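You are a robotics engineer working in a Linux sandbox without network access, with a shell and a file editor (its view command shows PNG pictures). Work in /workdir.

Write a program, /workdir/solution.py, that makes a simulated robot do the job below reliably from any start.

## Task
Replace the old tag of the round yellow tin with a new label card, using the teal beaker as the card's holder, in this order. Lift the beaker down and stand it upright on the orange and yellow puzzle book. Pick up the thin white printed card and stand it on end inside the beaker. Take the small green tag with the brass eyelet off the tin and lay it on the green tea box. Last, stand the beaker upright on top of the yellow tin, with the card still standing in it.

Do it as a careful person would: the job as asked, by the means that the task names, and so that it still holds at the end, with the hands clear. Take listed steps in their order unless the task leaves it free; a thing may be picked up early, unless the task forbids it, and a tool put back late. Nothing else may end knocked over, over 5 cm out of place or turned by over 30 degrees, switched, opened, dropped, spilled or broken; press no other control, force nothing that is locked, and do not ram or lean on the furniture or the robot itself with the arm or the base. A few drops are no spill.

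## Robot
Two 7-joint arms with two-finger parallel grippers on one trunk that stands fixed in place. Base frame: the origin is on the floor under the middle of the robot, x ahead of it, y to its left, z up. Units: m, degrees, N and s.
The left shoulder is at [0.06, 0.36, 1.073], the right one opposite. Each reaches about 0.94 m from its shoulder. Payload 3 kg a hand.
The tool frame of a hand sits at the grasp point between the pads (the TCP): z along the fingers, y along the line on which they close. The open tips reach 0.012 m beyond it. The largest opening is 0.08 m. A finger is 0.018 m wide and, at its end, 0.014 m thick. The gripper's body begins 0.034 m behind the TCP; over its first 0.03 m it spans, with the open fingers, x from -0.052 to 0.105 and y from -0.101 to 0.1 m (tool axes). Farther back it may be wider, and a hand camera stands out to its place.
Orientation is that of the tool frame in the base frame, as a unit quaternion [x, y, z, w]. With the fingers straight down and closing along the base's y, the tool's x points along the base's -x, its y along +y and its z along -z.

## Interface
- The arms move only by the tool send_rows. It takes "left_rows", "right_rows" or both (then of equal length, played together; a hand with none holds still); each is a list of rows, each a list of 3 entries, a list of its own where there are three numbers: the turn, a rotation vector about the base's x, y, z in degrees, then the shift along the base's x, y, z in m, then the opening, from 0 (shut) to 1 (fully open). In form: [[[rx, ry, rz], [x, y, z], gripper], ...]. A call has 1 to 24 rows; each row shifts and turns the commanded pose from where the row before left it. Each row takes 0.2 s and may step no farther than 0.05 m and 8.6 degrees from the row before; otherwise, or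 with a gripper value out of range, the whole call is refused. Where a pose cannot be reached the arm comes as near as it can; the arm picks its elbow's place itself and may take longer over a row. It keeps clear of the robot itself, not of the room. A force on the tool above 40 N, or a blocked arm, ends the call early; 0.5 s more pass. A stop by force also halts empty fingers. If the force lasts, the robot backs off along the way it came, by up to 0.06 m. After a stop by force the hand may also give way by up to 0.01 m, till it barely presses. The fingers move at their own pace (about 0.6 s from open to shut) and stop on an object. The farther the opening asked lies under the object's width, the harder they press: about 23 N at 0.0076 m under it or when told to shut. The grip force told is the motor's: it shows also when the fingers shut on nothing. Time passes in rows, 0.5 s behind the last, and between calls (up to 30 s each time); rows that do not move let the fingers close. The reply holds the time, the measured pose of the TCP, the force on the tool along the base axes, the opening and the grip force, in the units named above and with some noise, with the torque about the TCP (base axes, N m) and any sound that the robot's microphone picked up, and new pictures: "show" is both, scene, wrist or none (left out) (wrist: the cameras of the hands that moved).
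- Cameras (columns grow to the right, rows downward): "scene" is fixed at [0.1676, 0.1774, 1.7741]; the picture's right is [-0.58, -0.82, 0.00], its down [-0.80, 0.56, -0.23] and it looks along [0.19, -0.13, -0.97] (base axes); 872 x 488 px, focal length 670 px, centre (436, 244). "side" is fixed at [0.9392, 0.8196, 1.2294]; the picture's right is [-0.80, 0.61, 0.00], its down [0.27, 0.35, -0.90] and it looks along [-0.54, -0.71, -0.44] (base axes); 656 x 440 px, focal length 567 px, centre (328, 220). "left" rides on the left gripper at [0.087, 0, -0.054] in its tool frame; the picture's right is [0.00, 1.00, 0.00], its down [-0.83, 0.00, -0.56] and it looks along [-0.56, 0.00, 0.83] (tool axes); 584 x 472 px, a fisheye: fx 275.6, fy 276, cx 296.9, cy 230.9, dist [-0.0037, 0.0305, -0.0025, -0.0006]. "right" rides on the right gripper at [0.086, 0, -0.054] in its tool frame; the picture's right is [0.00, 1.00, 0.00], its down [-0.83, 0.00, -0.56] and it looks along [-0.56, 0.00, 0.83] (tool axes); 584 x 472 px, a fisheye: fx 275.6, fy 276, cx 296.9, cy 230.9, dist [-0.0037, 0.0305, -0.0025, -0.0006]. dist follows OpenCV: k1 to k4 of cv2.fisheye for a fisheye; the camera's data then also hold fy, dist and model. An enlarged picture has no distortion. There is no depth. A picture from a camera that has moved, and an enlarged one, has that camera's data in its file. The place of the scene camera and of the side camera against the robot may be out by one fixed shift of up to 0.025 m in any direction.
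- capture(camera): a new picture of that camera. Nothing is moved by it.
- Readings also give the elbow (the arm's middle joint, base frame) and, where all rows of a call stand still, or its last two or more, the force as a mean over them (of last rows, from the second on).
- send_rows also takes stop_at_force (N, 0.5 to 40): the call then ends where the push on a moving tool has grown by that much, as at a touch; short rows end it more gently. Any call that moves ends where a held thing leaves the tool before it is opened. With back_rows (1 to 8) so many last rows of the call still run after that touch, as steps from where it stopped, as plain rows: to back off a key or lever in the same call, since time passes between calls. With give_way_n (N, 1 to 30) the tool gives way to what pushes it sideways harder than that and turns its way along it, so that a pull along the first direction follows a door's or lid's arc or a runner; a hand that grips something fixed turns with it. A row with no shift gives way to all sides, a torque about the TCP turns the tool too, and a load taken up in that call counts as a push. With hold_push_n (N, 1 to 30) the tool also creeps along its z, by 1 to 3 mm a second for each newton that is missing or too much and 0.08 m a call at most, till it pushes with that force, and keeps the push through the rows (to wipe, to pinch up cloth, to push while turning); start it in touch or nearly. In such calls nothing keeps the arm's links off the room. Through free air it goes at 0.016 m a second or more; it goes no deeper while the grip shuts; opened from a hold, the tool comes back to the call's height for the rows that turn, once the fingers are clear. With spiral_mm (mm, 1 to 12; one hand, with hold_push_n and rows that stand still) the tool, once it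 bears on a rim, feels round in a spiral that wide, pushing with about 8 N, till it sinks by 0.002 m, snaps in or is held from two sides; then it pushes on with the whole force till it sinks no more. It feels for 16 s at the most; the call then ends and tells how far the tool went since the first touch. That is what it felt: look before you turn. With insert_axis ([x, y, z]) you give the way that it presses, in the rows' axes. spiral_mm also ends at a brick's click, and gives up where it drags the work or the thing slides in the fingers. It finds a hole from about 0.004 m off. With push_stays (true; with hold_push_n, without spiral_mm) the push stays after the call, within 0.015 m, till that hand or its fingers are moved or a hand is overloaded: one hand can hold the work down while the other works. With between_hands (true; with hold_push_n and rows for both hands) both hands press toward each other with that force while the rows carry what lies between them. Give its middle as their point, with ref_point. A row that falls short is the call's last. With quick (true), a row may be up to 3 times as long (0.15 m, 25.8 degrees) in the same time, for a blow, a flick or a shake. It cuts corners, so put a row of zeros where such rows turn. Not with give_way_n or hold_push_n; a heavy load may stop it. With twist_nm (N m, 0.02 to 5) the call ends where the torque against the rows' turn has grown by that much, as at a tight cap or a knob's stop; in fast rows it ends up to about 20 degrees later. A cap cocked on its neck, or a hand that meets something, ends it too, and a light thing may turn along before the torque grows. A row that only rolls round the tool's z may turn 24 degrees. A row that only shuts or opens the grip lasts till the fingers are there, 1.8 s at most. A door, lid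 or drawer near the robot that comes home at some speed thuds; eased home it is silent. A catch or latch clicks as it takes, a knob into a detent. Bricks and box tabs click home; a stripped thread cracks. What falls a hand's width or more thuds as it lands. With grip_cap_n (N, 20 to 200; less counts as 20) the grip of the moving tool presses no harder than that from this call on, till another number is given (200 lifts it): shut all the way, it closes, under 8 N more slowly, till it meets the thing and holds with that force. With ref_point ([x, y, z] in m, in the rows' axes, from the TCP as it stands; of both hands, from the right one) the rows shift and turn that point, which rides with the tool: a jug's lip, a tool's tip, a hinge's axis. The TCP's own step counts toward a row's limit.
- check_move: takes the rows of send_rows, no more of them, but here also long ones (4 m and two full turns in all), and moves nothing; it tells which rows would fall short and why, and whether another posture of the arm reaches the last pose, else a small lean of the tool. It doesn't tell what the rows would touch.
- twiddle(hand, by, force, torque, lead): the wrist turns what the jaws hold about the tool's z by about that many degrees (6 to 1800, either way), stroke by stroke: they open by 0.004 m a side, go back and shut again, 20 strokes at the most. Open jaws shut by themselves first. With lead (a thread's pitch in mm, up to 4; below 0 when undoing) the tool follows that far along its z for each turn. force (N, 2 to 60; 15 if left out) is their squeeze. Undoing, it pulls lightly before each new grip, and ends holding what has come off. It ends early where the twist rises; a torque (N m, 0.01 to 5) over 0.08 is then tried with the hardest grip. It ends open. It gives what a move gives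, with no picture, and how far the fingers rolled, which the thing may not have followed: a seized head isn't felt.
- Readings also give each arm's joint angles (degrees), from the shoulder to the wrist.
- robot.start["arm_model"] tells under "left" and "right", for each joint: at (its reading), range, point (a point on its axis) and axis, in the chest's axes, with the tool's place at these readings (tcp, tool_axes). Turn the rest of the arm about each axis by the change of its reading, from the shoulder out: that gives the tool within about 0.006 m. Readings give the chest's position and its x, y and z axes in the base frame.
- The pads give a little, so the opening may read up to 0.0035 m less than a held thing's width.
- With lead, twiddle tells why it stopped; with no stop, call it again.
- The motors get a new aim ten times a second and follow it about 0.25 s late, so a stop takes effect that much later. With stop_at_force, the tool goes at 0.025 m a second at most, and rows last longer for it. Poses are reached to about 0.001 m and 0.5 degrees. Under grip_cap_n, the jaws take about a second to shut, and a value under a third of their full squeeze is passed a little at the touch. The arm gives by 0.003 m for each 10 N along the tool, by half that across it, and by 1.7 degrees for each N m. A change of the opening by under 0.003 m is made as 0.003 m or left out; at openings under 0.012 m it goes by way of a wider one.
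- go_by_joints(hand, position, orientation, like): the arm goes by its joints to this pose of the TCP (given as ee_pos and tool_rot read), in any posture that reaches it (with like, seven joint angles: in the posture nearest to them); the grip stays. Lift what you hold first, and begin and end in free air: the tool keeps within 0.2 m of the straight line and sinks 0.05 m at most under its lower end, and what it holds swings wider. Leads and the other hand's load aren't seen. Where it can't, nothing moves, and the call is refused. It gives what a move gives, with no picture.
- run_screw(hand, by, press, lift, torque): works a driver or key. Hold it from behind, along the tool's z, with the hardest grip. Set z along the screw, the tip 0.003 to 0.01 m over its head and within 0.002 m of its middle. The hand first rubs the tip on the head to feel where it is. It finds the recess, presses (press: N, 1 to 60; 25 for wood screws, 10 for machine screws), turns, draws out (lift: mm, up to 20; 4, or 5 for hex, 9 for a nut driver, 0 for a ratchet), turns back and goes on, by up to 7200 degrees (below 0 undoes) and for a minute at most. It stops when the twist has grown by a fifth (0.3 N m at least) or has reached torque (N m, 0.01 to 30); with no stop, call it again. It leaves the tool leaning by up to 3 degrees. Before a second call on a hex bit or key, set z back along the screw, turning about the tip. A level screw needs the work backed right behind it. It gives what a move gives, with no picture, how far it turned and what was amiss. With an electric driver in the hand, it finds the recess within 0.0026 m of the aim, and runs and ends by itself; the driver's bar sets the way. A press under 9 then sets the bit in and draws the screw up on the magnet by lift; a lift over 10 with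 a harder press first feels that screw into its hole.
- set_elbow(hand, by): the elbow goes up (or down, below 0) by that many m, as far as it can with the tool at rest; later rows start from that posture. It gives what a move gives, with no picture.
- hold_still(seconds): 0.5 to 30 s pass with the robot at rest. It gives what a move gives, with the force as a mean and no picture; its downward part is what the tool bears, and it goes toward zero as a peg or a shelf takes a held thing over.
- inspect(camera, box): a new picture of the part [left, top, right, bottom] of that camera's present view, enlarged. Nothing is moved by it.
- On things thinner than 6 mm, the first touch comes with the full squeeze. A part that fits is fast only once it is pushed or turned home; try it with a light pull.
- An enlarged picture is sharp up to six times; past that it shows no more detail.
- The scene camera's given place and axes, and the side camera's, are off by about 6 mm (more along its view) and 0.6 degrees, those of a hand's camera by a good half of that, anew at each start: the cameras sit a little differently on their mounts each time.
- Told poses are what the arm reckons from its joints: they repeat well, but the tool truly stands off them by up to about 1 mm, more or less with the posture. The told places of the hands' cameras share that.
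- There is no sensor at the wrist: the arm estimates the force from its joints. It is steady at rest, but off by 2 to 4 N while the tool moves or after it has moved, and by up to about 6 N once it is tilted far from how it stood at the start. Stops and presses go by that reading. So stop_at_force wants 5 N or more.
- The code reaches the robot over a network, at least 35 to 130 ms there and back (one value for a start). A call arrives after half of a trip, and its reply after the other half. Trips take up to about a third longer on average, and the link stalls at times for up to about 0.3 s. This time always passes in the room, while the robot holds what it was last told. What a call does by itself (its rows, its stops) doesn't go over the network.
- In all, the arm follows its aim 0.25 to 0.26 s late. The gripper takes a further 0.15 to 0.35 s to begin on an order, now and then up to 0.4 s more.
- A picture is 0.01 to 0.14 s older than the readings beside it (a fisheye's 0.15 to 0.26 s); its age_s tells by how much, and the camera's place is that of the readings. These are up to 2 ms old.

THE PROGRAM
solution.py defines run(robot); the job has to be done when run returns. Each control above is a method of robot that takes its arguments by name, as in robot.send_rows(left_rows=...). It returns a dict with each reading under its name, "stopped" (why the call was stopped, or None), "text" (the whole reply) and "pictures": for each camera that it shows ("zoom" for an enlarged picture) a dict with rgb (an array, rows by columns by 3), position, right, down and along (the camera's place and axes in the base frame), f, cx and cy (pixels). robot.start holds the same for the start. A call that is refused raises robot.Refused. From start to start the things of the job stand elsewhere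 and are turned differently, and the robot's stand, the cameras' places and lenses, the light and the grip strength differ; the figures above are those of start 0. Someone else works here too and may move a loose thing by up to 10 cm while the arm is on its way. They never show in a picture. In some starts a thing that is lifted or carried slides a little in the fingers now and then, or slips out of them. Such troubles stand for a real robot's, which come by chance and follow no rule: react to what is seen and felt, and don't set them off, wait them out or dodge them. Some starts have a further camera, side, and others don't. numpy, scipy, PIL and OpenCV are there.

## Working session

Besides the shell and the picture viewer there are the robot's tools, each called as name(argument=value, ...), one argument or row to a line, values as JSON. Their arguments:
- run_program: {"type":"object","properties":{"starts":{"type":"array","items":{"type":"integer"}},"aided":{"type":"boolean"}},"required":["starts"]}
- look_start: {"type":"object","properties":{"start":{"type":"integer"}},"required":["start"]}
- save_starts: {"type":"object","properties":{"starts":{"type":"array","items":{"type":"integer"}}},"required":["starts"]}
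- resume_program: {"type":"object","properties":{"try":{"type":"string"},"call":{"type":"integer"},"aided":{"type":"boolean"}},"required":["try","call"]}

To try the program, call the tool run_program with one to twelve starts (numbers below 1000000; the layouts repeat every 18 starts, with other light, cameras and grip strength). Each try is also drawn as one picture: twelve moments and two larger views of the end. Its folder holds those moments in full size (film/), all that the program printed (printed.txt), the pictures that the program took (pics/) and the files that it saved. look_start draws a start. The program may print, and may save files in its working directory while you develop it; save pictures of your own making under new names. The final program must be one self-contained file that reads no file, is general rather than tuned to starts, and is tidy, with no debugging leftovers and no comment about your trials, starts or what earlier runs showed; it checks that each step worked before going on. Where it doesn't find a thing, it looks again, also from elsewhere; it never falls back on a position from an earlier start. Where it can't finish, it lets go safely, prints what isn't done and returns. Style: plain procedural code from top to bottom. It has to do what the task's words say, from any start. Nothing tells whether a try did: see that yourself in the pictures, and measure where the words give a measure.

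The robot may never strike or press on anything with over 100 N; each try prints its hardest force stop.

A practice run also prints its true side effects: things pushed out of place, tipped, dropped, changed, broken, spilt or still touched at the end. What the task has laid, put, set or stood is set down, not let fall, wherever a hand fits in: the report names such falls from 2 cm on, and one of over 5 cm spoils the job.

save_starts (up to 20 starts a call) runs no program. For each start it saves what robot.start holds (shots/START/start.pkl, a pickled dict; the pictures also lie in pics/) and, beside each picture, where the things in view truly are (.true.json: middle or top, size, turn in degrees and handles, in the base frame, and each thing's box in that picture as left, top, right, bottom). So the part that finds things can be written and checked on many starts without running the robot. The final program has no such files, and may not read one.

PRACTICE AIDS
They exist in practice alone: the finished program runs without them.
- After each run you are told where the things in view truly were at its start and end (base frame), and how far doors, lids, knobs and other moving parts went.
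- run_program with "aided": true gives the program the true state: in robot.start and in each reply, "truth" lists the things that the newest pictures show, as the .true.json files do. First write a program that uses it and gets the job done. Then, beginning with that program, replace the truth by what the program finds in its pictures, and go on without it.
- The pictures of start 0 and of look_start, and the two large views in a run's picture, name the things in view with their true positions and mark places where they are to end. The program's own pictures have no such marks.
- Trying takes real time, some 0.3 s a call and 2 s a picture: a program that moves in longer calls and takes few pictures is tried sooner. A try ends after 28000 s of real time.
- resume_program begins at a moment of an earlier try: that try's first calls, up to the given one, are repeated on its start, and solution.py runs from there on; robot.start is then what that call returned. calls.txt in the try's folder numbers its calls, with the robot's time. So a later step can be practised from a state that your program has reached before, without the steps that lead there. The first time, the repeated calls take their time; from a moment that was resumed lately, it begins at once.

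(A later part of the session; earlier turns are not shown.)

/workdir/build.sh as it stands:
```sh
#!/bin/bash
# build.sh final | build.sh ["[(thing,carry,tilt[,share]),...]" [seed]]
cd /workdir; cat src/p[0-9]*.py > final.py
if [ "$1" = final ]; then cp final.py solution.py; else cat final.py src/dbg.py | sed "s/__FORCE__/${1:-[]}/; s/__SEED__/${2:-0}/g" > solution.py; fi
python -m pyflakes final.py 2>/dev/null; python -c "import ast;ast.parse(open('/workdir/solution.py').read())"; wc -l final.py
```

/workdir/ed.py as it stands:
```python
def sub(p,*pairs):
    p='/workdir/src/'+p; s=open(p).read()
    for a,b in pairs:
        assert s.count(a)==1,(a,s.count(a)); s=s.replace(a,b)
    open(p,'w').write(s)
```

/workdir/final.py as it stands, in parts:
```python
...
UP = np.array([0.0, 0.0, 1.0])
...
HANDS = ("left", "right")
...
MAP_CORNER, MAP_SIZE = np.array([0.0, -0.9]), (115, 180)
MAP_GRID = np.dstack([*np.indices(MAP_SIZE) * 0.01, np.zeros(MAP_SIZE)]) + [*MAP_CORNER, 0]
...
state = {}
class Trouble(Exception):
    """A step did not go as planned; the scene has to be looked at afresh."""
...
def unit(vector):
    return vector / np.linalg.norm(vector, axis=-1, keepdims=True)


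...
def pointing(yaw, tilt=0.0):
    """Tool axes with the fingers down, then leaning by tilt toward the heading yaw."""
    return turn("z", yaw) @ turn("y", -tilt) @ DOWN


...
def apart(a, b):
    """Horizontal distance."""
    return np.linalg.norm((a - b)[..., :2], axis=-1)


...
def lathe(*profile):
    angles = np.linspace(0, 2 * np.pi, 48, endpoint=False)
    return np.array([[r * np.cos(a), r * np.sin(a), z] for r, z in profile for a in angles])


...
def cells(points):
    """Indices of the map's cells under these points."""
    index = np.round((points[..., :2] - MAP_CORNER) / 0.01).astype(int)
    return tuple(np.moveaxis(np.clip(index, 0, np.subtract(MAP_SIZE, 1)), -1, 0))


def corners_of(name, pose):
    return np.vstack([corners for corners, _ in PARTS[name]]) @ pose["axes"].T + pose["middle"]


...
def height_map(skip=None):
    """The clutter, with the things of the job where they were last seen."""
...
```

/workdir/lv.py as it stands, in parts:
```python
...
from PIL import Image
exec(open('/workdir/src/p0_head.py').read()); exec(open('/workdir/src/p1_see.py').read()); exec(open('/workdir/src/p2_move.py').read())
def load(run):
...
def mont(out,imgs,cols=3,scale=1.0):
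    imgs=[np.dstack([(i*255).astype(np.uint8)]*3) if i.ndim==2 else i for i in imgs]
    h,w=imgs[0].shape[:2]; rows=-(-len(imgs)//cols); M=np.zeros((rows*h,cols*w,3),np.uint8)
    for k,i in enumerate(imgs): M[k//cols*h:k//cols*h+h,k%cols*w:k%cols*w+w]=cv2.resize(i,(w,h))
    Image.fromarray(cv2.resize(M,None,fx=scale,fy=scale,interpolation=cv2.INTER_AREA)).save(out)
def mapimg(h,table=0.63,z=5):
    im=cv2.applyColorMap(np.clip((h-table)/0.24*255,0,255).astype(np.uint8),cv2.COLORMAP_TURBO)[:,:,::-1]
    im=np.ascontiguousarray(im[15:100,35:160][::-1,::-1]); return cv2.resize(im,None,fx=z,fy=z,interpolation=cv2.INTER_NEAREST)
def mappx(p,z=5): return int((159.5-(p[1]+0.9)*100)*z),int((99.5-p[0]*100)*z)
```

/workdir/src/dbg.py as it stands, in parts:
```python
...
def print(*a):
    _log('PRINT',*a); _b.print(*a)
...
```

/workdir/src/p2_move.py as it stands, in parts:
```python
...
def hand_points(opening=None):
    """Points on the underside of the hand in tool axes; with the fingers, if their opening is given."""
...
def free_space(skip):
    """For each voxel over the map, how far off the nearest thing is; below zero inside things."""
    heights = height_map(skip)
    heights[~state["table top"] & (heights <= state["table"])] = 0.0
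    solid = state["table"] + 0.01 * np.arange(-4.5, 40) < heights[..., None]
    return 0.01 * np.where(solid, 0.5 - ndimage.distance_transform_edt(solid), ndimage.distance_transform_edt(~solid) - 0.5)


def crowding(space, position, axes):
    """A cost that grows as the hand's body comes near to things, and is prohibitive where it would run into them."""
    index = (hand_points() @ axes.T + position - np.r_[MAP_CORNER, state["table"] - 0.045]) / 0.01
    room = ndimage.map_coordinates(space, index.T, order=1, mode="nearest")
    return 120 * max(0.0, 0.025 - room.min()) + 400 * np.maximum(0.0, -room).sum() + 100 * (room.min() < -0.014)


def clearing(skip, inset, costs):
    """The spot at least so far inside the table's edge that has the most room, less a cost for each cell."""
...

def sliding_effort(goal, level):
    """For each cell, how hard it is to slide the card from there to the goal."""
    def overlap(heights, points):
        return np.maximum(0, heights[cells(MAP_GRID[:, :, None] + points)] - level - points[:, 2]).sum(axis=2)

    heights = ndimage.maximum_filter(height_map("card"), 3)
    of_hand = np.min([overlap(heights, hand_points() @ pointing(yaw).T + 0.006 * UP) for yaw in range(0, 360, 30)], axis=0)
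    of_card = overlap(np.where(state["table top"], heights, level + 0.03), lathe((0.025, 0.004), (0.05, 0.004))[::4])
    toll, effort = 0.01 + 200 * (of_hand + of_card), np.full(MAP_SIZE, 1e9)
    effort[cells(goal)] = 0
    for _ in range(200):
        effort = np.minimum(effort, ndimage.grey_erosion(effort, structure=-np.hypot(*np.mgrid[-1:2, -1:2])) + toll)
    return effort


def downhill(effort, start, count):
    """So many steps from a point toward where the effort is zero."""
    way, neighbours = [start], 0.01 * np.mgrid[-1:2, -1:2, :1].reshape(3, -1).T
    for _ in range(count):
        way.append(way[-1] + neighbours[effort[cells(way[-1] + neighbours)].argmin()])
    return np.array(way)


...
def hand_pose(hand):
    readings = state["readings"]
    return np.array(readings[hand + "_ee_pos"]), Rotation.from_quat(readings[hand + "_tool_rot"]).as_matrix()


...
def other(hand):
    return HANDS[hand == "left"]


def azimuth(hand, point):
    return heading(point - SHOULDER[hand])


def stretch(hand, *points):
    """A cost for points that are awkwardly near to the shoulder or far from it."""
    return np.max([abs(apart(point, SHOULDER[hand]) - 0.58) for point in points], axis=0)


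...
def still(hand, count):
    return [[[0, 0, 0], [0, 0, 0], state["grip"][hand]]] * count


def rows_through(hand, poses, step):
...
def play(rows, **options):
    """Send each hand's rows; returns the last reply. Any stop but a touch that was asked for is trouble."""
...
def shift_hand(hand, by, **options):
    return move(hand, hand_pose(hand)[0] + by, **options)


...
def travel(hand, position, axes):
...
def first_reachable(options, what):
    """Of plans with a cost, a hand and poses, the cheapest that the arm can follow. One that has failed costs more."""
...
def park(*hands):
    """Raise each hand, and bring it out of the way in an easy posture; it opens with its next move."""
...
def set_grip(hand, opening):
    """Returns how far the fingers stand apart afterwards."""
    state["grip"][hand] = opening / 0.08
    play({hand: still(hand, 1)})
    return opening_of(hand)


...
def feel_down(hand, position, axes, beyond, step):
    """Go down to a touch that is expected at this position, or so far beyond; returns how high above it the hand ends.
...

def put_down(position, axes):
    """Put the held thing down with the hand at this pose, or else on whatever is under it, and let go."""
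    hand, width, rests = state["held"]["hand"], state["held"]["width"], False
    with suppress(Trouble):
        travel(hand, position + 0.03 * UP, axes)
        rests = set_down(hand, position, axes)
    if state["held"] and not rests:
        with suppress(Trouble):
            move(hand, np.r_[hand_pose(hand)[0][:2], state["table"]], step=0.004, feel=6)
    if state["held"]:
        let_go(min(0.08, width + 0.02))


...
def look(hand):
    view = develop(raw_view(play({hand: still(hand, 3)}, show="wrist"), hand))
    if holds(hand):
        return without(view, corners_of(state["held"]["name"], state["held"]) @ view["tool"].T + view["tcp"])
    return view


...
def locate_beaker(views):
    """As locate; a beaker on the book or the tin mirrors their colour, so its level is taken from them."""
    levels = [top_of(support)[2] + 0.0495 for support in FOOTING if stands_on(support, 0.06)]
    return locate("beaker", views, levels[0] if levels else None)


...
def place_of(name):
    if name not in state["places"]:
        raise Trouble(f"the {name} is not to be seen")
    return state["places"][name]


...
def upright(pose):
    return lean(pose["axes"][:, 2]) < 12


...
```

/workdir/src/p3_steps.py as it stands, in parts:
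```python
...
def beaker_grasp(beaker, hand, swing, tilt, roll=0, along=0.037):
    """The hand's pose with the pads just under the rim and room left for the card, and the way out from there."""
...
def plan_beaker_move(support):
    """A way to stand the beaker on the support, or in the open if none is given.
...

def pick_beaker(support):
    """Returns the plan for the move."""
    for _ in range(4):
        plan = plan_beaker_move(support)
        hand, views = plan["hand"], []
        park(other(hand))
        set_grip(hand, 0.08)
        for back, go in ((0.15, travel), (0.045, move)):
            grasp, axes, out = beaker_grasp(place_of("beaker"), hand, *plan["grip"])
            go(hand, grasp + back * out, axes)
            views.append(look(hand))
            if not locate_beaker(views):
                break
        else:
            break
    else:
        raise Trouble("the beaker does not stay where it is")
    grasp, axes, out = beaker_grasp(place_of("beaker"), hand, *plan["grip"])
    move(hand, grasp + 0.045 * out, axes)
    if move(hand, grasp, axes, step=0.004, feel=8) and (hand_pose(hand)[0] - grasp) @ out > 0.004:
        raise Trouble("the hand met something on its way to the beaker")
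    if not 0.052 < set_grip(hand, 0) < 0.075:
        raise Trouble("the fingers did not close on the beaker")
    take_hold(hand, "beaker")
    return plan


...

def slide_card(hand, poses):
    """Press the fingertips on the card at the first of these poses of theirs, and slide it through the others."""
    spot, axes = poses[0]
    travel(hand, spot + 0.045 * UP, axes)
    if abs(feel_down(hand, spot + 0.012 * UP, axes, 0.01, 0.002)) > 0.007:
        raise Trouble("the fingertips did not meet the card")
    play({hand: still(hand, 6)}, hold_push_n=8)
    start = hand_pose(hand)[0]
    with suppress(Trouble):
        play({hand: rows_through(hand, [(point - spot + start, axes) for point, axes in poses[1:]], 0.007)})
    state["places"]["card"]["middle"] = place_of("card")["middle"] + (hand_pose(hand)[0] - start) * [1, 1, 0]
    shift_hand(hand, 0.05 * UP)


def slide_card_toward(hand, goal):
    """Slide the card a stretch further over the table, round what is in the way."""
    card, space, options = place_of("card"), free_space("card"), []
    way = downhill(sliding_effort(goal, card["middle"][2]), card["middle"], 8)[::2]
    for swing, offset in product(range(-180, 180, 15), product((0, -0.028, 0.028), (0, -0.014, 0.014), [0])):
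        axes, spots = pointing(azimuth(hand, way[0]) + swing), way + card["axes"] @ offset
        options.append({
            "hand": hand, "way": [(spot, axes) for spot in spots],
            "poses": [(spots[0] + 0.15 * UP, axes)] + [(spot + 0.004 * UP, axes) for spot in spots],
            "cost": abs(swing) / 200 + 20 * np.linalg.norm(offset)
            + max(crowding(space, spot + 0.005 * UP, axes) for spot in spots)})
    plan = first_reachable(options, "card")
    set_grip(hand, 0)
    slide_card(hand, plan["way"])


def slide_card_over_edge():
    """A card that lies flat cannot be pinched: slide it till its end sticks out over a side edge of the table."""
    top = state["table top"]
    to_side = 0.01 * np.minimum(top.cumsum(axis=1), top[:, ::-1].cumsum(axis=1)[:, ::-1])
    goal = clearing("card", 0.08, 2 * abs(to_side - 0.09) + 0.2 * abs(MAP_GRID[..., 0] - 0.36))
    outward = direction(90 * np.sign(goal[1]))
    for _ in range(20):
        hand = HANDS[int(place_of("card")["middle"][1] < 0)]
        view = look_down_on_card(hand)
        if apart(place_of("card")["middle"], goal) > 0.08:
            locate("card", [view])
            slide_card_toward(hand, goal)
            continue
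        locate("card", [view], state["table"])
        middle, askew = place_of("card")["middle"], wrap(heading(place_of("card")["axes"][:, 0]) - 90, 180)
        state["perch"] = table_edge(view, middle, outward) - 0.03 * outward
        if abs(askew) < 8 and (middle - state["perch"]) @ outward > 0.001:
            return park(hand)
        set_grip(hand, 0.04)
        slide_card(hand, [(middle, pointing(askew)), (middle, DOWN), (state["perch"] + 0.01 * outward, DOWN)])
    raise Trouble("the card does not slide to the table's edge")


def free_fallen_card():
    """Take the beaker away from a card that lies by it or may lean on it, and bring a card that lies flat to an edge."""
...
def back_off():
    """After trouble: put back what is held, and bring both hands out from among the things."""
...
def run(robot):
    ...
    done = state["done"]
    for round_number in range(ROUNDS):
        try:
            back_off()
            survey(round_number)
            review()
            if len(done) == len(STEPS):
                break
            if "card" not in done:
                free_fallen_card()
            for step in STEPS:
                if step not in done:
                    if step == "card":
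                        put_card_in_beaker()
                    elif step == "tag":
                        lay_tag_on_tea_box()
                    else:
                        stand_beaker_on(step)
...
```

View /workdir/runs/046_start123/film.png

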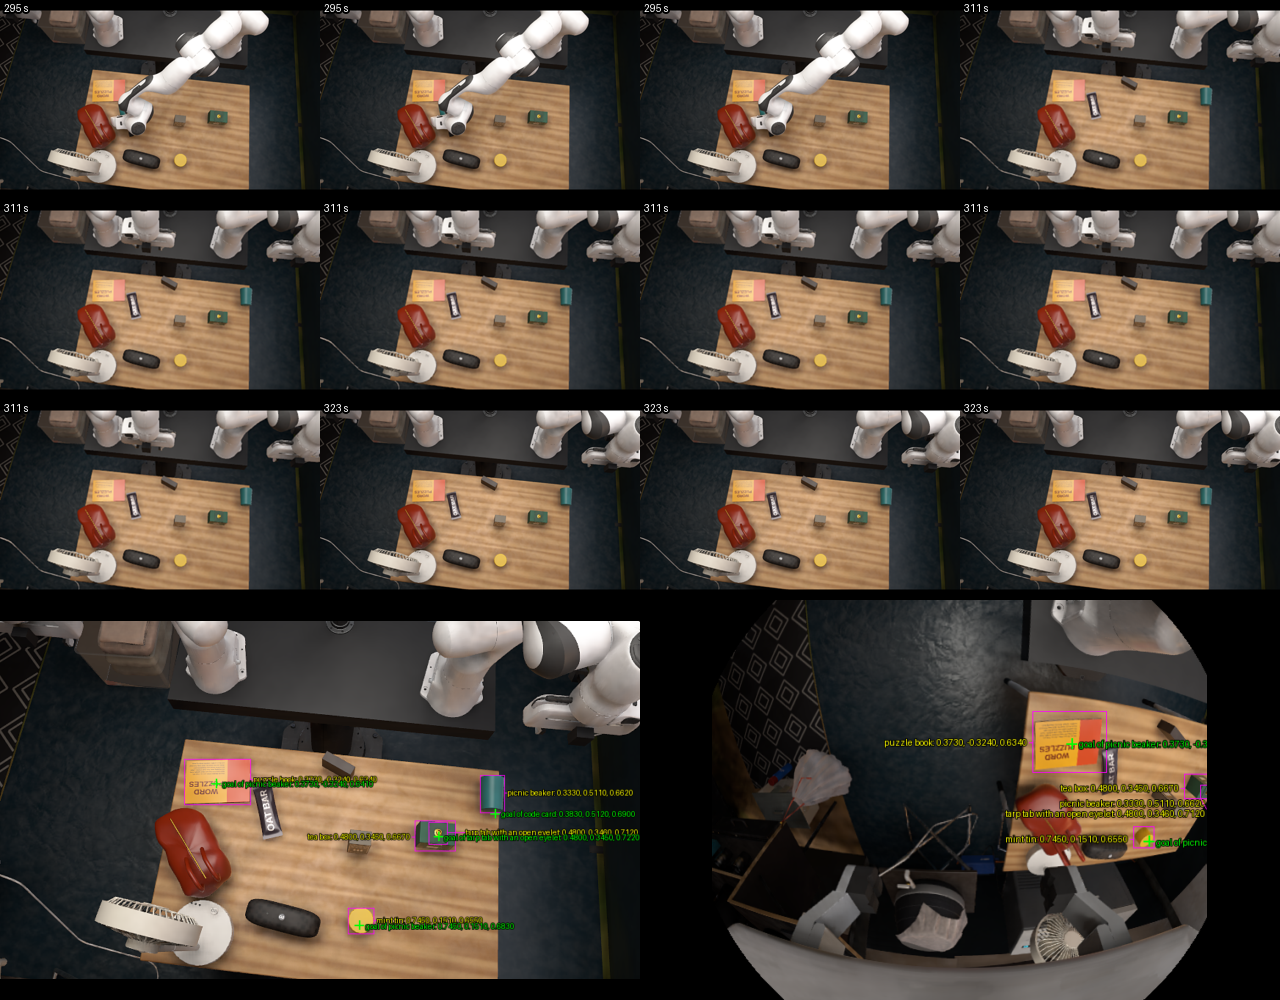

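```bash
cd /workdir; grep -vE "search|VIEW" runs/046_start123/log.txt | cut -c1-330 | head -12; tail -12 runs/046_start123/calls.txt
```

```text
[ 306.4] park left right  -> None at [0.3498 0.5002 1.1506] q [-22, -44, -3, 146, -2, 78, -24] F [1.0, -0.1, -2.1] o 0.0678 0.0s
[ 306.4] SOUND heard: thud
[ 323.0] park left right  -> None at [0.3501 0.4996 1.1501] q [-21, -44, -3, 146, -2, 78, -23] F [0.2, 0.4, -0.5] o 0.0798 12.7s
[ 323.0] survey 0  -> None table 0.6307 book [ 0.3722 -0.3239  0.6352] yaw -82.0 lean 0.0 s 0.91 | tin [0.7426 0.1511 0.6557] yaw -1.1 lean 0.0 s 0.98 | tea box [0.4781 0.3452 0.6682] yaw 90.1 lean 0.0 s 0.76 | beaker [0.3319 0.5107 0.6632] yaw -179.6 lean 86.5 s 0.87 | tag [0.4793 0.346  0.7074] yaw -0.3 lean 0.0 s 0.97 101.7s
[ 323.0] Traceback (most recent call last):
  File "solution.py", line 1460, in run
    try: _run(_Robot(robot))
         ~~~~^^^^^^^^^^^^^^^
  File "solution.py", line 1380, in run
    survey(round_number)
    ~~~~~~^^^^^^^^^^^^^^
  File "solution.py", line 1514, in survey
135 299.8 s send_rows
136 301.2 s send_rows
137 302.8 s send_rows
138 306.4 s go_by_joints
139 310.0 s send_rows
140 311.2 s send_rows
141 313.9 s send_rows
142 315.1 s send_rows
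143 318.5 s send_rows
144 319.7 s send_rows
145 321.5 s go_by_joints
146 323.0 s go_by_joints
```

resume_program(
  try="043_start123",
  call=134,
  aided=true,
)

```text
start 123: the program ran to its end; ended at 323 s after 12 calls; force stops 0; side effects: beaker tipped; beaker was dropped, not set down; picture: runs/048_start123/film.png
truly, at the start (base frame, m): picnic beaker middle [0.48, 0.345, 0.755], turned -90.0 degrees; puzzle book middle [0.373, -0.324, 0.634], turned -82.0 degrees; code card middle [0.53, 0.125, 0.76], turned -90.0 degrees; tarp tab with an open eyelet middle [0.745, 0.151, 0.687], turned -90.0 degrees; tea box middle [0.48, 0.345, 0.667], turned -90.0 degrees; mint tin middle [0.745, 0.151, 0.655], turned -90.0 degrees; fan rotor middle [0.821, -0.319, 0.996], turned to 0.0 degrees (shut 0.0, open 360.0); cordless fan middle [0.822, -0.313, 0.867], turned -98.0 degrees; speaker key middle [0.762, -0.065, 0.716], slid to -0.0 (shut 0.0, open 0.003); candles box middle [0.53, 0.125, 0.695], turned -90.0 degrees; snack packet middle [0.456, -0.155, 0.64], turned -65.0 degrees; portable speaker middle [0.762, -0.065, 0.672], turned -98.0 degrees; leather handbag middle [0.612, -0.342, 0.717], turned -140.0 degrees
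truly, at the end (base frame, m): picnic beaker middle [0.544, -0.233, 0.662], turned 112.0 degrees; puzzle book middle [0.373, -0.324, 0.634], turned -82.0 degrees; code card middle [0.548, -0.225, 0.657], turned 27.0 degrees; tarp tab with an open eyelet middle [0.48, 0.346, 0.712], turned 0.0 degrees; tea box middle [0.48, 0.345, 0.667], turned -90.0 degrees; mint tin middle [0.745, 0.151, 0.655], turned -90.0 degrees
truly, parts that move: fan rotor turns from 0 (shut) to 360 (open) degrees: 0 at the start, 0 to 0 on the way, 0 at the end; speaker key slides from 0 (shut) to 3 (open) mm: -0 at the start, -0 to -0 on the way, -0 at the end; fan speed key slides from 0 (shut) to 3 (open) mm: -0 at the start, -0 to -0 on the way, -0 at the end
CRASH     try: _run(_Robot(robot))
         ~~~~^^^^^^^^^^^^^^^
  File "solution.py", line 1380, in run
    survey(round_number)
    ~~~~~~^^^^^^^^^^^^^^
  File "solution.py", line 1514, in survey
    if _ONLY_SURVEY: raise ValueError("stop")
                     ^^^^^^^^^^^^^^^^^^^^^^^^
ValueError: stop
```

```bash
cd /workdir; grep -vE "search|VIEW" runs/048_start123/log.txt | cut -c1-330 | head -6; cat > t50.py <<'EOF'
from lv import *
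import lv
exec(open('/workdir/src/p3_steps.py').read(), lv.__dict__)
ims=[]
for run in ('047_start123','048_start123'):
    V=load(run); s=[v for v in V if 'survey' in v][0]['survey']; state.update(s)
    im=mapimg(height_map(),z=7).copy()
    for p in corners_of('beaker',state['places']['beaker']): cv2.circle(im,mappx(p,7),1,(255,255,255),-1)
    ims.append(im[:, 300:])
mont('v/a.png',ims,2)
EOF
python t50.py
```

```text
[ 300.2] set_grip left 0.012  -> 0.012  3.6s
[ 306.6] park left right  -> None at [0.3501 0.5    1.1501] q [-22, -44, -3, 146, -2, 78, -23] F [0.8, -0.5, -1.4] o 0.012 20.6s
[ 322.7] park left right  -> None at [0.3498 0.4994 1.15  ] q [-21, -44, -4, 146, -2, 78, -23] F [0.4, -0.7, 0.7] o 0.0796 13.1s
[ 322.7] survey 0  -> None table 0.6312 book [ 0.3723 -0.3241  0.6357] yaw -82.0 lean 0.0 s 0.91 | tin [0.7427 0.1505 0.6562] yaw -0.4 lean 0.0 s 0.98 | tea box [0.4785 0.3448 0.6687] yaw 90.0 lean 0.0 s 0.76 | beaker [ 0.5442 -0.2316  0.6611] yaw 19.4 lean 86.5 s 0.96 | tag [0.4788 0.345  0.708 ] yaw 0.1 lean 0.0 s 0.94 116.5s
[ 322.7] Traceback (most recent call last):
  File "solution.py", line 1460, in run
```

View /workdir/v/a.png

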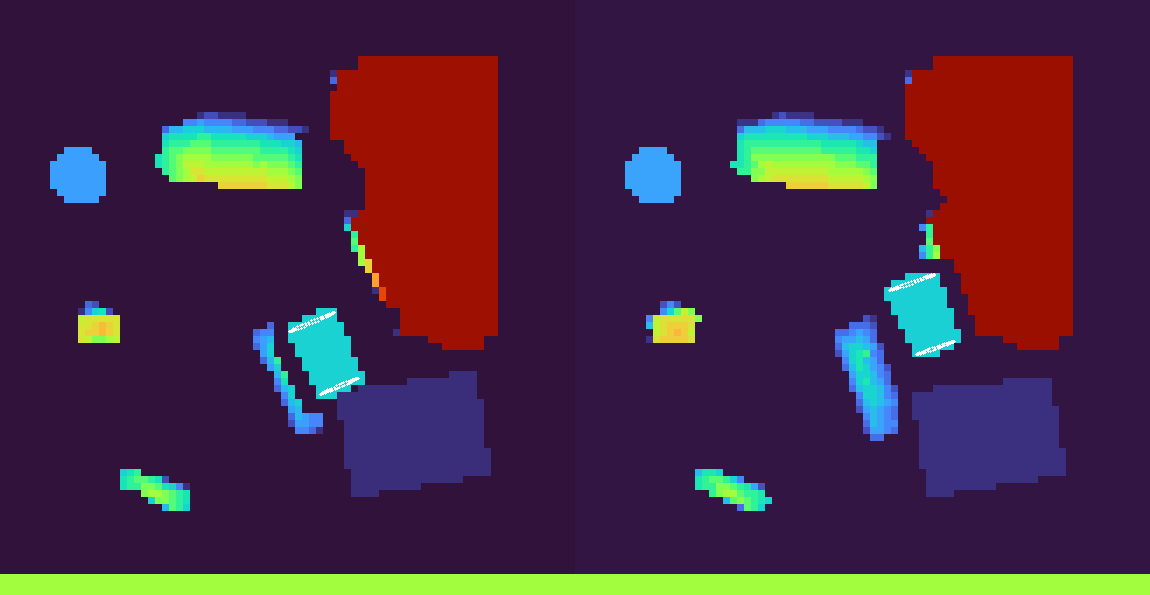

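```bash
cd /workdir; cp -r src src_run043; cat > e1.py <<'EOF'
from ed import sub
sub('p2_move.py',
('''def crowding(space, position, axes):
    """A cost that grows as the hand's body comes near to things, and is prohibitive where it would run into them."""
    index = (hand_points() @ axes.T''','''def crowding(space, position, axes, opening=None):
    """A cost that grows as the hand comes near to things, and is prohibitive where it would run into them."""
    index = (hand_points(opening) @ axes.T'''),
('''def sliding_effort(goal, level):
    """For each cell, how hard it is to slide the card from there to the goal."""
    def overlap(heights, points):
        return np.maximum(0, heights[cells(MAP_GRID[:, :, None] + points)] - level - points[:, 2]).sum(axis=2)

    heights = ndimage.maximum_filter(height_map("card"), 3)
    of_hand = np.min([overlap(heights, hand_points() @ pointing(yaw).T + 0.006 * UP) for yaw in range(0, 360, 30)], axis=0)
    of_card = overlap(np.where(state["table top"], heights, level + 0.03), lathe((0.025, 0.004), (0.05, 0.004))[::4])
    toll, effort = 0.01 + 200 * (of_hand + of_card), np.full(MAP_SIZE, 1e9)
''','''def sliding_effort(name, goal):
    """For each cell, how hard it is to slide the thing from there to the goal with a hand on its top."""
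    def overlap(heights, points):
        return np.maximum(0, heights[cells(MAP_GRID[:, :, None] + points)] - points[:, 2]).sum(axis=2)

    heights, levels = ndimage.maximum_filter(height_map(name), 3), corners_of(name, place_of(name))[:, 2]
    of_hand = np.min([overlap(heights - levels.max(), hand_points() @ pointing(yaw).T + 0.006 * UP)
                      for yaw in range(0, 360, 30)], axis=0)
    of_thing = overlap(np.where(state["table top"], heights - levels.min(), 0.03), lathe((0.025, 0.004), (0.05, 0.004))[::4])
    toll, effort = 0.01 + 200 * (of_hand + of_thing), np.full(MAP_SIZE, 1e9)
'''),
('''def put_down(position, axes):''','''def slide(hand, name, poses):
    """Press the fingertips on a thing at the first of these poses of theirs, and draw them through the others."""
    spot, axes = poses[0]
    travel(hand, spot + 0.045 * UP, axes)
    if abs(feel_down(hand, spot + 0.012 * UP, axes, 0.01, 0.002)) > 0.007:
        raise Trouble(f"the fingertips did not meet the {name}")
    play({hand: still(hand, 6)}, hold_push_n=8)
    start = hand_pose(hand)[0]
    with suppress(Trouble):
        play({hand: rows_through(hand, [(point - spot + start, axes) for point, axes in poses[1:]], 0.007)})
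    state["places"][name]["middle"] = place_of(name)["middle"] + (hand_pose(hand)[0] - start) * [1, 1, 0]
    shift_hand(hand, 0.05 * UP)


def put_down(position, axes):'''))
s=open('src/p3_steps.py').read()
a=s.index('def slide_card(hand, poses):'); b=s.index('def slide_card_toward')
s=s[:a]+s[b:]
open('src/p3_steps.py','w').write(s)
sub('p3_steps.py',
('downhill(sliding_effort(goal, card["middle"][2]), card["middle"], 8)','downhill(sliding_effort("card", goal), card["middle"], 8)'),
('slide_card(hand, plan["way"])','slide(hand, "card", plan["way"])'),
('slide_card(hand, [(middle','slide(hand, "card", [(middle'),
('''def pick_beaker(support):''','''def plan_beaker_stroke(goal):
    """A stroke of the fingertips over the lying beaker: lengthwise it slides with them, sideways it rolls half as far."""
    beaker, space, options = place_of("beaker"), free_space("beaker"), []
    middle, across = beaker["middle"], unit(np.cross(UP, beaker["axes"][:, 2]))
    way = downhill(sliding_effort("beaker", goal), middle, 4)[-1] - middle
    way *= 0.02 / max(0.02, abs(way @ across))
    roll = (way @ across) * across
    for hand, swing, tilt in product(HANDS, range(-180, 180, 20), (0, 12, 24, 36)):
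        axes = pointing(azimuth(hand, middle) + swing, tilt)
        tip = 0.012 * (axes[:, 2] + UP) + 0.009 * np.sign(tilt) * axes[:, 0]
        spots = middle + 0.032 * UP - tip + np.array([-roll / 2, way + roll / 2])
        options.append({
            "hand": hand, "way": [(spot, axes) for spot in spots],
            "poses": [(spots[0] + 0.15 * UP, axes)] + [(spot + 0.004 * UP, axes) for spot in spots],
            "cost": abs(swing) / 200 + tilt / 40 + stretch(hand, middle)
            + max(crowding(space, spot + 0.012 * UP, axes) for spot in spots)})
    return first_reachable(options, "beaker")


def beaker_is_hemmed_in():
    """Does it lie where a wide open hand would not get down round it?"""
    beaker, space = place_of("beaker"), free_space("beaker")
    grasps = [beaker_grasp(beaker, "left", swing, 0, along=0.0)[:2] for swing in (0, 180)]
    return not upright(beaker) and min(crowding(space, *grasp, opening=0.11) for grasp in grasps) > 3


def free_fallen_beaker():
    """Draw a beaker that lies close to other things toward the open, till a hand has room."""
    goal = clearing("beaker", 0.15, 0.3 * apart(MAP_GRID, place_of("beaker")["middle"]))
    for _ in range(12):
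        if not beaker_is_hemmed_in() or apart(place_of("beaker")["middle"], goal) < 0.02:
            break
        plan = plan_beaker_stroke(goal)
        hand = plan["hand"]
        park(other(hand))
        set_grip(hand, 0)
        slide(hand, "beaker", plan["way"])
        shift_hand(hand, 0.05 * UP)
        locate_beaker([look(hand)])


def pick_beaker(support):'''),
('''            if "card" not in done:
                free_fallen_card()''','''            with suppress(Trouble):  # a beaker that cannot be drawn out may still be grasped where it lies
                free_fallen_beaker()
            back_off()
            if "card" not in done:
                free_fallen_card()'''))
EOF
python e1.py; cat > t51.py <<'EOF'
from lv import *
import lv
exec(open('/workdir/src/p3_steps.py').read(), lv.__dict__)
from lv import *
lv.reachable=lambda *a: True
ims=[]
for run in ('047_start123','048_start123'):
    V=load(run); s=[v for v in V if 'survey' in v][0]['survey']; state.update(s); state.update(done={'card'},failed=[],plans=[])
    im=mapimg(height_map('beaker'),z=7).copy()
    goal = clearing("beaker", 0.15, 0.3 * apart(MAP_GRID, place_of("beaker")["middle"])); cv2.circle(im,mappx(goal,7),5,(255,0,255),-1)
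    for k in range(12):
        b=state['places']['beaker']
        cv2.polylines(im,[cv2.convexHull(np.array([mappx(p,7) for p in corners_of('beaker',b)]))],True,(255,255,255),1)
        if not beaker_is_hemmed_in(): break
        p=plan_beaker_stroke(goal); d=p['way'][1][0]-p['way'][0][0]; ac=unit(np.cross(UP,b['axes'][:,2])); d=d-ac*(d@ac)/2
        print(run,k,p['hand'],round(p['cost'],2),np.round(p['way'][0][1][:,2],2),np.round(p['way'][0][1][:,1],2),np.round(d,3))
        b['middle']=b['middle']+d
    p=plan_beaker_move('tin'); print(p['hand'],p['grip'],p['cost'],p['pose at'].__name__)
    ims.append(im[:, 300:])
mont('v/a.png',ims,2)
EOF
python t51.py
```

```text
047_start123 0 left 0.95 [ 0.  0. -1.] [0.79 0.61 0.  ] [ 0.029 -0.01   0.   ]
047_start123 1 left 0.64 [ 0.  0. -1.] [0.78 0.63 0.  ] [0. 0. 0.]
047_start123 2 left 0.64 [ 0.  0. -1.] [0.78 0.63 0.  ] [0. 0. 0.]
047_start123 3 left 0.64 [ 0.  0. -1.] [0.78 0.63 0.  ] [0. 0. 0.]
047_start123 4 left 0.64 [ 0.  0. -1.] [0.78 0.63 0.  ] [0. 0. 0.]
047_start123 5 left 0.64 [ 0.  0. -1.] [0.78 0.63 0.  ] [0. 0. 0.]
047_start123 6 left 0.64 [ 0.  0. -1.] [0.78 0.63 0.  ] [0. 0. 0.]
047_start123 7 left 0.64 [ 0.  0. -1.] [0.78 0.63 0.  ] [0. 0. 0.]
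047_start123 8 left 0.64 [ 0.  0. -1.] [0.78 0.63 0.  ] [0. 0. 0.]
047_start123 9 left 0.64 [ 0.  0. -1.] [0.78 0.63 0.  ] [0. 0. 0.]
047_start123 10 left 0.64 [ 0.  0. -1.] [0.78 0.63 0.  ] [0. 0. 0.]
047_start123 11 left 0.64 [ 0.  0. -1.] [0.78 0.63 0.  ] [0. 0. 0.]
left (180, -20, -12, -0.03) 10.725418573022534 pose_to_lay_beaker
048_start123 0 right 3.12 [ 0.  0. -1.] [0.91 0.42 0.  ] [0. 0. 0.]
048_start123 1 right 3.12 [ 0.  0. -1.] [0.91 0.42 0.  ] [0. 0. 0.]
048_start123 2 right 3.12 [ 0.  0. -1.] [0.91 0.42 0.  ] [0. 0. 0.]
048_start123 3 right 3.12 [ 0.  0. -1.] [0.91 0.42 0.  ] [0. 0. 0.]
048_start123 4 right 3.12 [ 0.  0. -1.] [0.91 0.42 0.  ] [0. 0. 0.]
048_start123 5 right 3.12 [ 0.  0. -1.] [0.91 0.42 0.  ] [0. 0. 0.]
048_start123 6 right 3.12 [ 0.  0. -1.] [0.91 0.42 0.  ] [0. 0. 0.]
048_start123 7 right 3.12 [ 0.  0. -1.] [0.91 0.42 0.  ] [0. 0. 0.]
048_start123 8 right 3.12 [ 0.  0. -1.] [0.91 0.42 0.  ] [0. 0. 0.]
048_start123 9 right 3.12 [ 0.  0. -1.] [0.91 0.42 0.  ] [0. 0. 0.]
048_start123 10 right 3.12 [ 0.  0. -1.] [0.91 0.42 0.  ] [0. 0. 0.]
048_start123 11 right 3.12 [ 0.  0. -1.] [0.91 0.42 0.  ] [0. 0. 0.]Traceback (most recent call last):
  File "/workdir/t51.py", line 18, in <module>
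    p=plan_beaker_move('tin'); print(p['hand'],p['grip'],p['cost'],p['pose at'].__name__)
  File "<string>", line 63, in plan_beaker_move
  File "<string>", line 42, in best_beaker_move
  File "<string>", line 214, in first_reachable
lv.Trouble: no hand can get at the beaker
```

View /workdir/v/a.png

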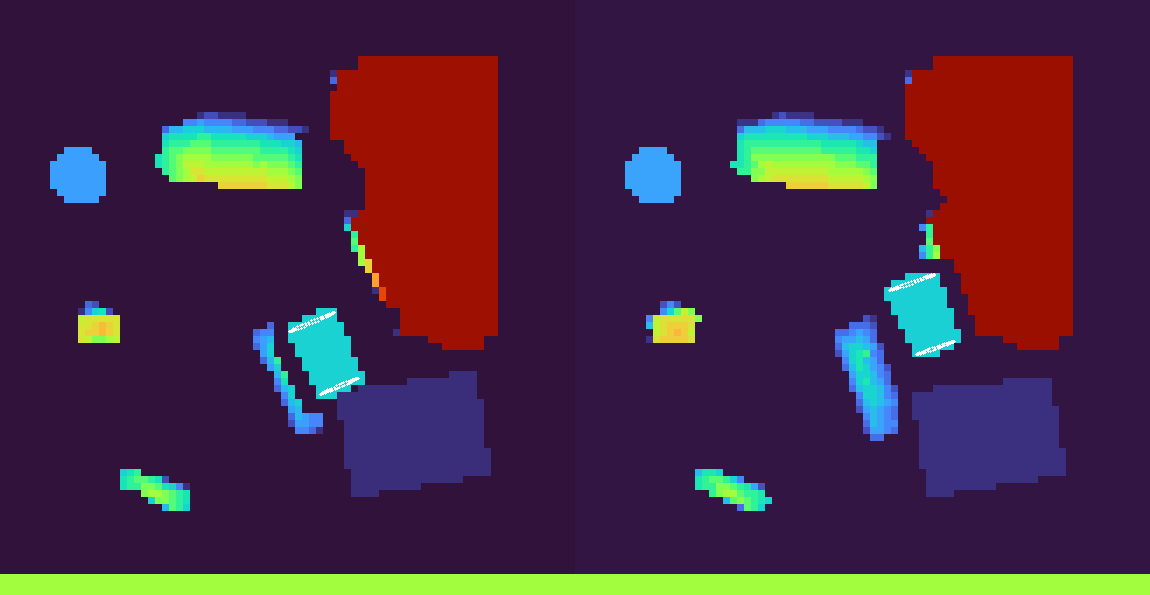

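```bash
cd /workdir; grep -n "free_fallen_beaker\|0.3 \* apart" src/p3_steps.py; sed -i 's/0.3 \* apart(MAP_GRID, place_of("beaker")/0.1 * apart(MAP_GRID, place_of("beaker")/' src/p3_steps.py
sed -i 's/    goal = clearing("beaker", 0.15, 0.3 \* \(.*\)); cv2/    print([np.round(clearing("beaker", 0.15, w * \1),3) for w in (0.3,0.1)], np.round(place_of("beaker")["middle"],3))\n    goal = clearing("beaker", 0.15, 0.1 * \1); cv2/' t51.py; python t51.py
```

```text
92:def free_fallen_beaker():
94:    goal = clearing("beaker", 0.15, 0.3 * apart(MAP_GRID, place_of("beaker")["middle"]))
477:                free_fallen_beaker()
[array([ 0.52, -0.21,  0.63]), array([ 0.61, -0.01,  0.63])] [ 0.489 -0.199  0.663]
047_start123 0 left 0.51 [ 0.  0. -1.] [0.79 0.61 0.  ] [0.04 0.01 0.  ]
047_start123 1 left 0.57 [ 0.  0. -1.] [0.94 0.35 0.  ] [0.04 0.01 0.  ]
047_start123 2 right 1.88 [ 0.  0. -1.] [0.99 0.17 0.  ] [0.038 0.038 0.   ]
left (0, -20, -12, 0.0) 2.052346856749428 pose_to_lay_beaker
[array([ 0.54 , -0.23 ,  0.631]), array([ 0.61 , -0.02 ,  0.631])] [ 0.544 -0.232  0.661]
048_start123 0 right 3.57 [ 0.09 -0.19 -0.98] [0.91 0.42 0.  ] [0.022 0.029 0.   ]
048_start123 1 right 2.53 [ 0.  0. -1.] [0.89 0.46 0.  ] [0.033 0.033 0.   ]
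048_start123 2 right 1.42 [ 0.  0. -1.] [0.99 0.16 0.  ] [0.006 0.023 0.   ]
048_start123 3 right 1.41 [ 0.  0. -1.] [0.62 0.78 0.  ] [0.006 0.023 0.   ]
left (180, -20, -12, 0.0) 1.1228408881565688 pose_to_lay_beaker
```

View /workdir/v/a.png

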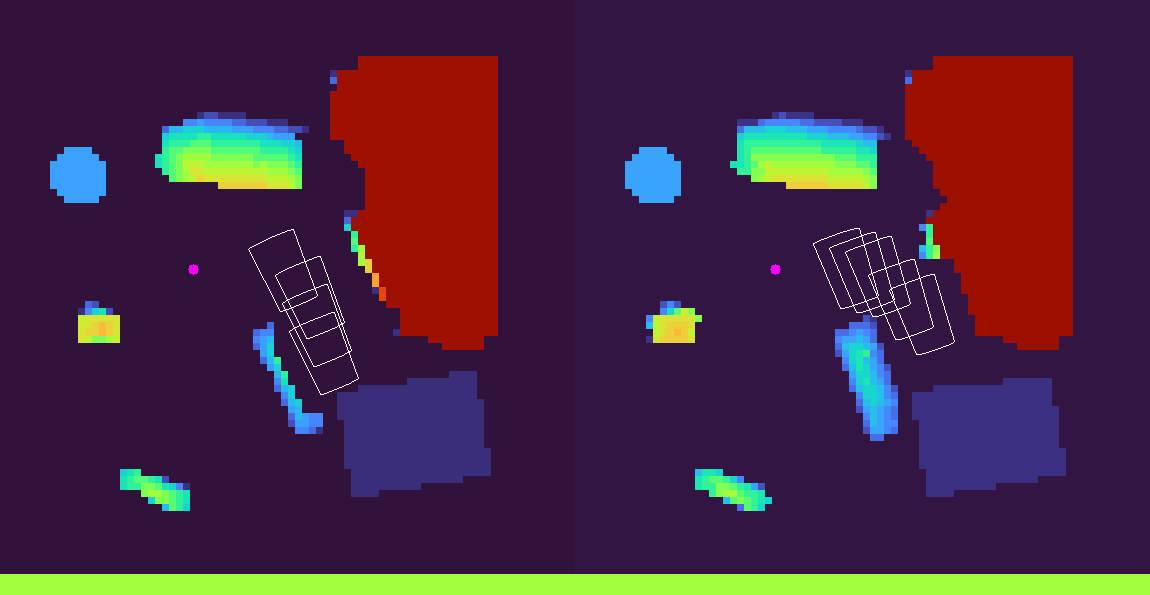

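```bash
cd /workdir; ./build.sh; grep -n "_ONLY_SURVEY" solution.py
```

```text
1450 final.py
1559:        if _ONLY_SURVEY: raise SystemExit
1560:_ONLY_SURVEY=False
```

resume_program(
  try="043_start123",
  call=134,
  aided=true,
)

```text
start 123: the program ran to its end; ended at 591 s after 128 calls; force stops 0; side effects: none; picture: runs/049_start123/film.png
truly, at the start (base frame, m): picnic beaker middle [0.48, 0.345, 0.755], turned -90.0 degrees; puzzle book middle [0.373, -0.324, 0.634], turned -82.0 degrees; code card middle [0.53, 0.125, 0.76], turned -90.0 degrees; tarp tab with an open eyelet middle [0.745, 0.151, 0.687], turned -90.0 degrees; tea box middle [0.48, 0.345, 0.667], turned -90.0 degrees; mint tin middle [0.745, 0.151, 0.655], turned -90.0 degrees; fan rotor middle [0.821, -0.319, 0.996], turned to 0.0 degrees (shut 0.0, open 360.0); cordless fan middle [0.822, -0.313, 0.867], turned -98.0 degrees; speaker key middle [0.762, -0.065, 0.716], slid to -0.0 (shut 0.0, open 0.003); candles box middle [0.53, 0.125, 0.695], turned -90.0 degrees; snack packet middle [0.456, -0.155, 0.64], turned -65.0 degrees; portable speaker middle [0.762, -0.065, 0.672], turned -98.0 degrees; leather handbag middle [0.612, -0.342, 0.717], turned -140.0 degrees
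truly, at the end (base frame, m): picnic beaker middle [0.744, 0.149, 0.73], turned 33.0 degrees; puzzle book middle [0.373, -0.324, 0.634], turned -82.0 degrees; code card middle [0.748, 0.143, 0.735], turned -56.0 degrees; tarp tab with an open eyelet middle [0.48, 0.346, 0.712], turned 0.0 degrees; tea box middle [0.48, 0.345, 0.667], turned -90.0 degrees; mint tin middle [0.745, 0.151, 0.655], turned -90.0 degrees
truly, parts that move: fan rotor turns from 0 (shut) to 360 (open) degrees: 0 at the start, 0 to 0 on the way, 0 at the end; speaker key slides from 0 (shut) to 3 (open) mm: -0 at the start, -0 to -0 on the way, -0 at the end; fan speed key slides from 0 (shut) to 3 (open) mm: -0 at the start, -0 to -0 on the way, -0 at the end
Trouble: the beaker had to be put in the open first
```

resume_program(
  try="043_start123",
  call=109,
  aided=true,
)

```text
start 123: the program ran to its end; ended at 483 s after 97 calls; force stops 0; side effects: none; picture: runs/050_start123/film.png
truly, at the start (base frame, m): picnic beaker middle [0.48, 0.345, 0.755], turned -90.0 degrees; puzzle book middle [0.373, -0.324, 0.634], turned -82.0 degrees; code card middle [0.53, 0.125, 0.76], turned -90.0 degrees; tarp tab with an open eyelet middle [0.745, 0.151, 0.687], turned -90.0 degrees; tea box middle [0.48, 0.345, 0.667], turned -90.0 degrees; mint tin middle [0.745, 0.151, 0.655], turned -90.0 degrees; fan rotor middle [0.821, -0.319, 0.996], turned to 0.0 degrees (shut 0.0, open 360.0); cordless fan middle [0.822, -0.313, 0.867], turned -98.0 degrees; speaker key middle [0.762, -0.065, 0.716], slid to -0.0 (shut 0.0, open 0.003); candles box middle [0.53, 0.125, 0.695], turned -90.0 degrees; snack packet middle [0.456, -0.155, 0.64], turned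 -65.0 degrees; portable speaker middle [0.762, -0.065, 0.672], turned -98.0 degrees; leather handbag middle [0.612, -0.342, 0.717], turned -140.0 degrees
truly, at the end (base frame, m): picnic beaker middle [0.743, 0.151, 0.73], turned 33.0 degrees; puzzle book middle [0.373, -0.324, 0.634], turned -82.0 degrees; code card middle [0.747, 0.145, 0.735], turned -57.0 degrees; tarp tab with an open eyelet middle [0.48, 0.346, 0.712], turned 0.0 degrees; tea box middle [0.48, 0.345, 0.667], turned -90.0 degrees; mint tin middle [0.745, 0.151, 0.655], turned -90.0 degrees
truly, parts that move: fan rotor turns from 0 (shut) to 360 (open) degrees: 0 at the start, 0 to 0 on the way, 0 at the end; speaker key slides from 0 (shut) to 3 (open) mm: -0 at the start, -0 to -0 on the way, -0 at the end; fan speed key slides from 0 (shut) to 3 (open) mm: -0 at the start, -0 to -0 on the way, -0 at the end
Trouble: the beaker had to be put in the open first
```

```bash
cd /workdir; for r in 049 050; do echo == $r; grep -E "PRINT|SOUND|take_hold|let_go|locate beaker|first_reach|40 N" runs/${r}_start123/log.txt | sed -E 's/ +/ /g' | cut -c1-170; done
```

```text
== 049
[ 298.9] SOUND heard: thud
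[ 322.9] first_reachable . beaker -> plan left cost 5.65 99.6s
[ 376.0] locate beaker . None -> False [ 0.5298 -0.2176 0.6625] yaw 5.2 lean 86.5 s 0.99 TRUE err [-0.2 0.4 0.5] 0.2s
[ 376.0] first_reachable . beaker -> plan left cost 3.82 13.6s
[ 396.9] locate beaker . None -> True [ 0.5498 -0.1782 0.6632] yaw 6.4 lean 86.5 s 0.94 TRUE err [-0.2 -0.2 1.2] 0.2s
[ 396.9] first_reachable . beaker -> plan left cost 1.00 14.6s
[ 414.1] locate beaker . None -> True [ 0.589 -0.1683 0.6634] yaw 5.2 lean 86.5 s 1.00 TRUE err [-0. 0.7 1.4] 0.2s
[ 414.1] first_reachable . beaker -> plan left cost 1.89 13.0s
[ 432.5] locate beaker . None -> True [ 0.5991 -0.1417 0.6627] yaw 6.0 lean 86.5 s 1.00 TRUE err [0.1 0.3 0.7] 0.3s
[ 432.5] first_reachable . beaker -> plan left cost 1.11 13.3s
[ 452.1] locate beaker . None -> False [ 0.6051 -0.1235 0.6633] yaw 5.7 lean 86.5 s 1.00 TRUE err [0.1 0.5 1.3] 0.2s
[ 455.1] first_reachable . beaker -> plan left cost 0.96 (180, -20, -12, 0.0) 0 7.9s
[ 464.4] locate beaker . None -> True [ 0.6054 -0.1232 0.6637] yaw 5.7 lean 86.5 s 1.00 TRUE err [0.4 0.8 1.7] 0.2s
[ 467.3] locate beaker . None -> True [ 0.6053 -0.1234 0.6633] yaw 6.0 lean 86.5 s 1.00 TRUE err [0.3 0.6 1.3] 0.2s
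[ 473.1] take_hold left beaker -> None 0.0s
[ 487.6] let_go 0.08 -> None 6.6s
[ 487.6] PRINT Trouble: the beaker had to be put in the open first
[ 512.8] first_reachable . beaker -> plan left cost 7.08 (0, -35, 14) 0 44.7s
[ 536.3] locate beaker . None -> True [0.644 0.3594 0.6629] yaw 179.3 lean 86.5 s 1.00 TRUE err [-1. 0.4 0.9] 0.2s
[ 540.5] locate beaker . None -> True [0.6438 0.3593 0.6629] yaw 179.4 lean 86.5 s 1.00 TRUE err [-1.2 0.3 0.9] 0.3s
[ 546.4] take_hold left beaker -> None 0.0s
[ 560.3] let_go 0.08 -> None 3.9s
[ 564.6] locate beaker . 0.7302878106339009 -> True [0.7442 0.15 0.7303] yaw -32.3 lean 0.4 s 0.98 TRUE err [0.2 1. 0.3] 0.1s
[ 564.6] locate beaker . 0.7302882281387938 -> True [0.7442 0.15 0.7303] yaw -33.4 lean 0.3 s 0.98 TRUE err [0.2 1. 0.3] 0.1s
== 050
[ 250.6] first_reachable . beaker -> plan left cost 0.58 97.8s
[ 301.6] locate beaker . None -> True [ 0.531 -0.1945 0.6632] yaw 22.4 lean 86.5 s 1.00 TRUE err [0. 0.5 1.2] 0.3s
[ 301.6] first_reachable . beaker -> plan left cost 0.74 14.3s
[ 320.7] locate beaker . None -> True [ 0.5723 -0.1885 0.6633] yaw 22.5 lean 86.5 s 1.00 TRUE err [0.3 0.5 1.3] 0.3s
[ 320.7] first_reachable . beaker -> plan left cost 1.79 14.9s
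[ 341.5] locate beaker . None -> True [ 0.5893 -0.1431 0.6632] yaw 23.7 lean 86.5 s 0.99 TRUE err [0.3 0.9 1.2] 0.2s
[ 344.7] first_reachable . beaker -> plan left cost 1.96 (180, 0, -12, 0.0) 0 4.8s
[ 353.2] locate beaker . None -> True [ 0.5888 -0.1434 0.6637] yaw 23.2 lean 86.5 s 0.99 TRUE err [-0.2 0.6 1.7] 0.3s
[ 356.0] locate beaker . None -> True [ 0.5887 -0.1438 0.6629] yaw 23.5 lean 86.5 s 0.98 TRUE err [-0.3 0.2 0.9] 0.4s
[ 362.3] take_hold left beaker -> None 0.0s
[ 376.0] let_go 0.08 -> None 4.7s
[ 376.0] PRINT Trouble: the beaker had to be put in the open first
[ 399.6] first_reachable . beaker -> plan left cost 4.33 (0, -35, 14) 0 48.7s
[ 429.6] locate beaker . None -> True [0.6504 0.3596 0.6631] yaw 178.9 lean 86.5 s 1.00 TRUE err [-0.6 -0.4 1.1] 0.3s
[ 433.4] locate beaker . None -> True [0.6502 0.3595 0.6634] yaw 179.3 lean 86.5 s 0.98 TRUE err [-0.8 -0.5 1.4] 0.4s
[ 440.2] take_hold left beaker -> None 0.0s
[ 453.7] let_go 0.08 -> None 3.4s
[ 458.0] locate beaker . 0.7299031999085445 -> True [0.7431 0.1521 0.7299] yaw -1.4 lean 0.0 s 0.96 TRUE err [ 0.1 1.1 -0.1] 0.0s
[ 458.0] locate beaker . 0.7299028565137569 -> True [0.743 0.1522 0.7299] yaw -0.1 lean 0.0 s 0.95 TRUE err [-0. 1.2 -0.1] 0.0s
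```

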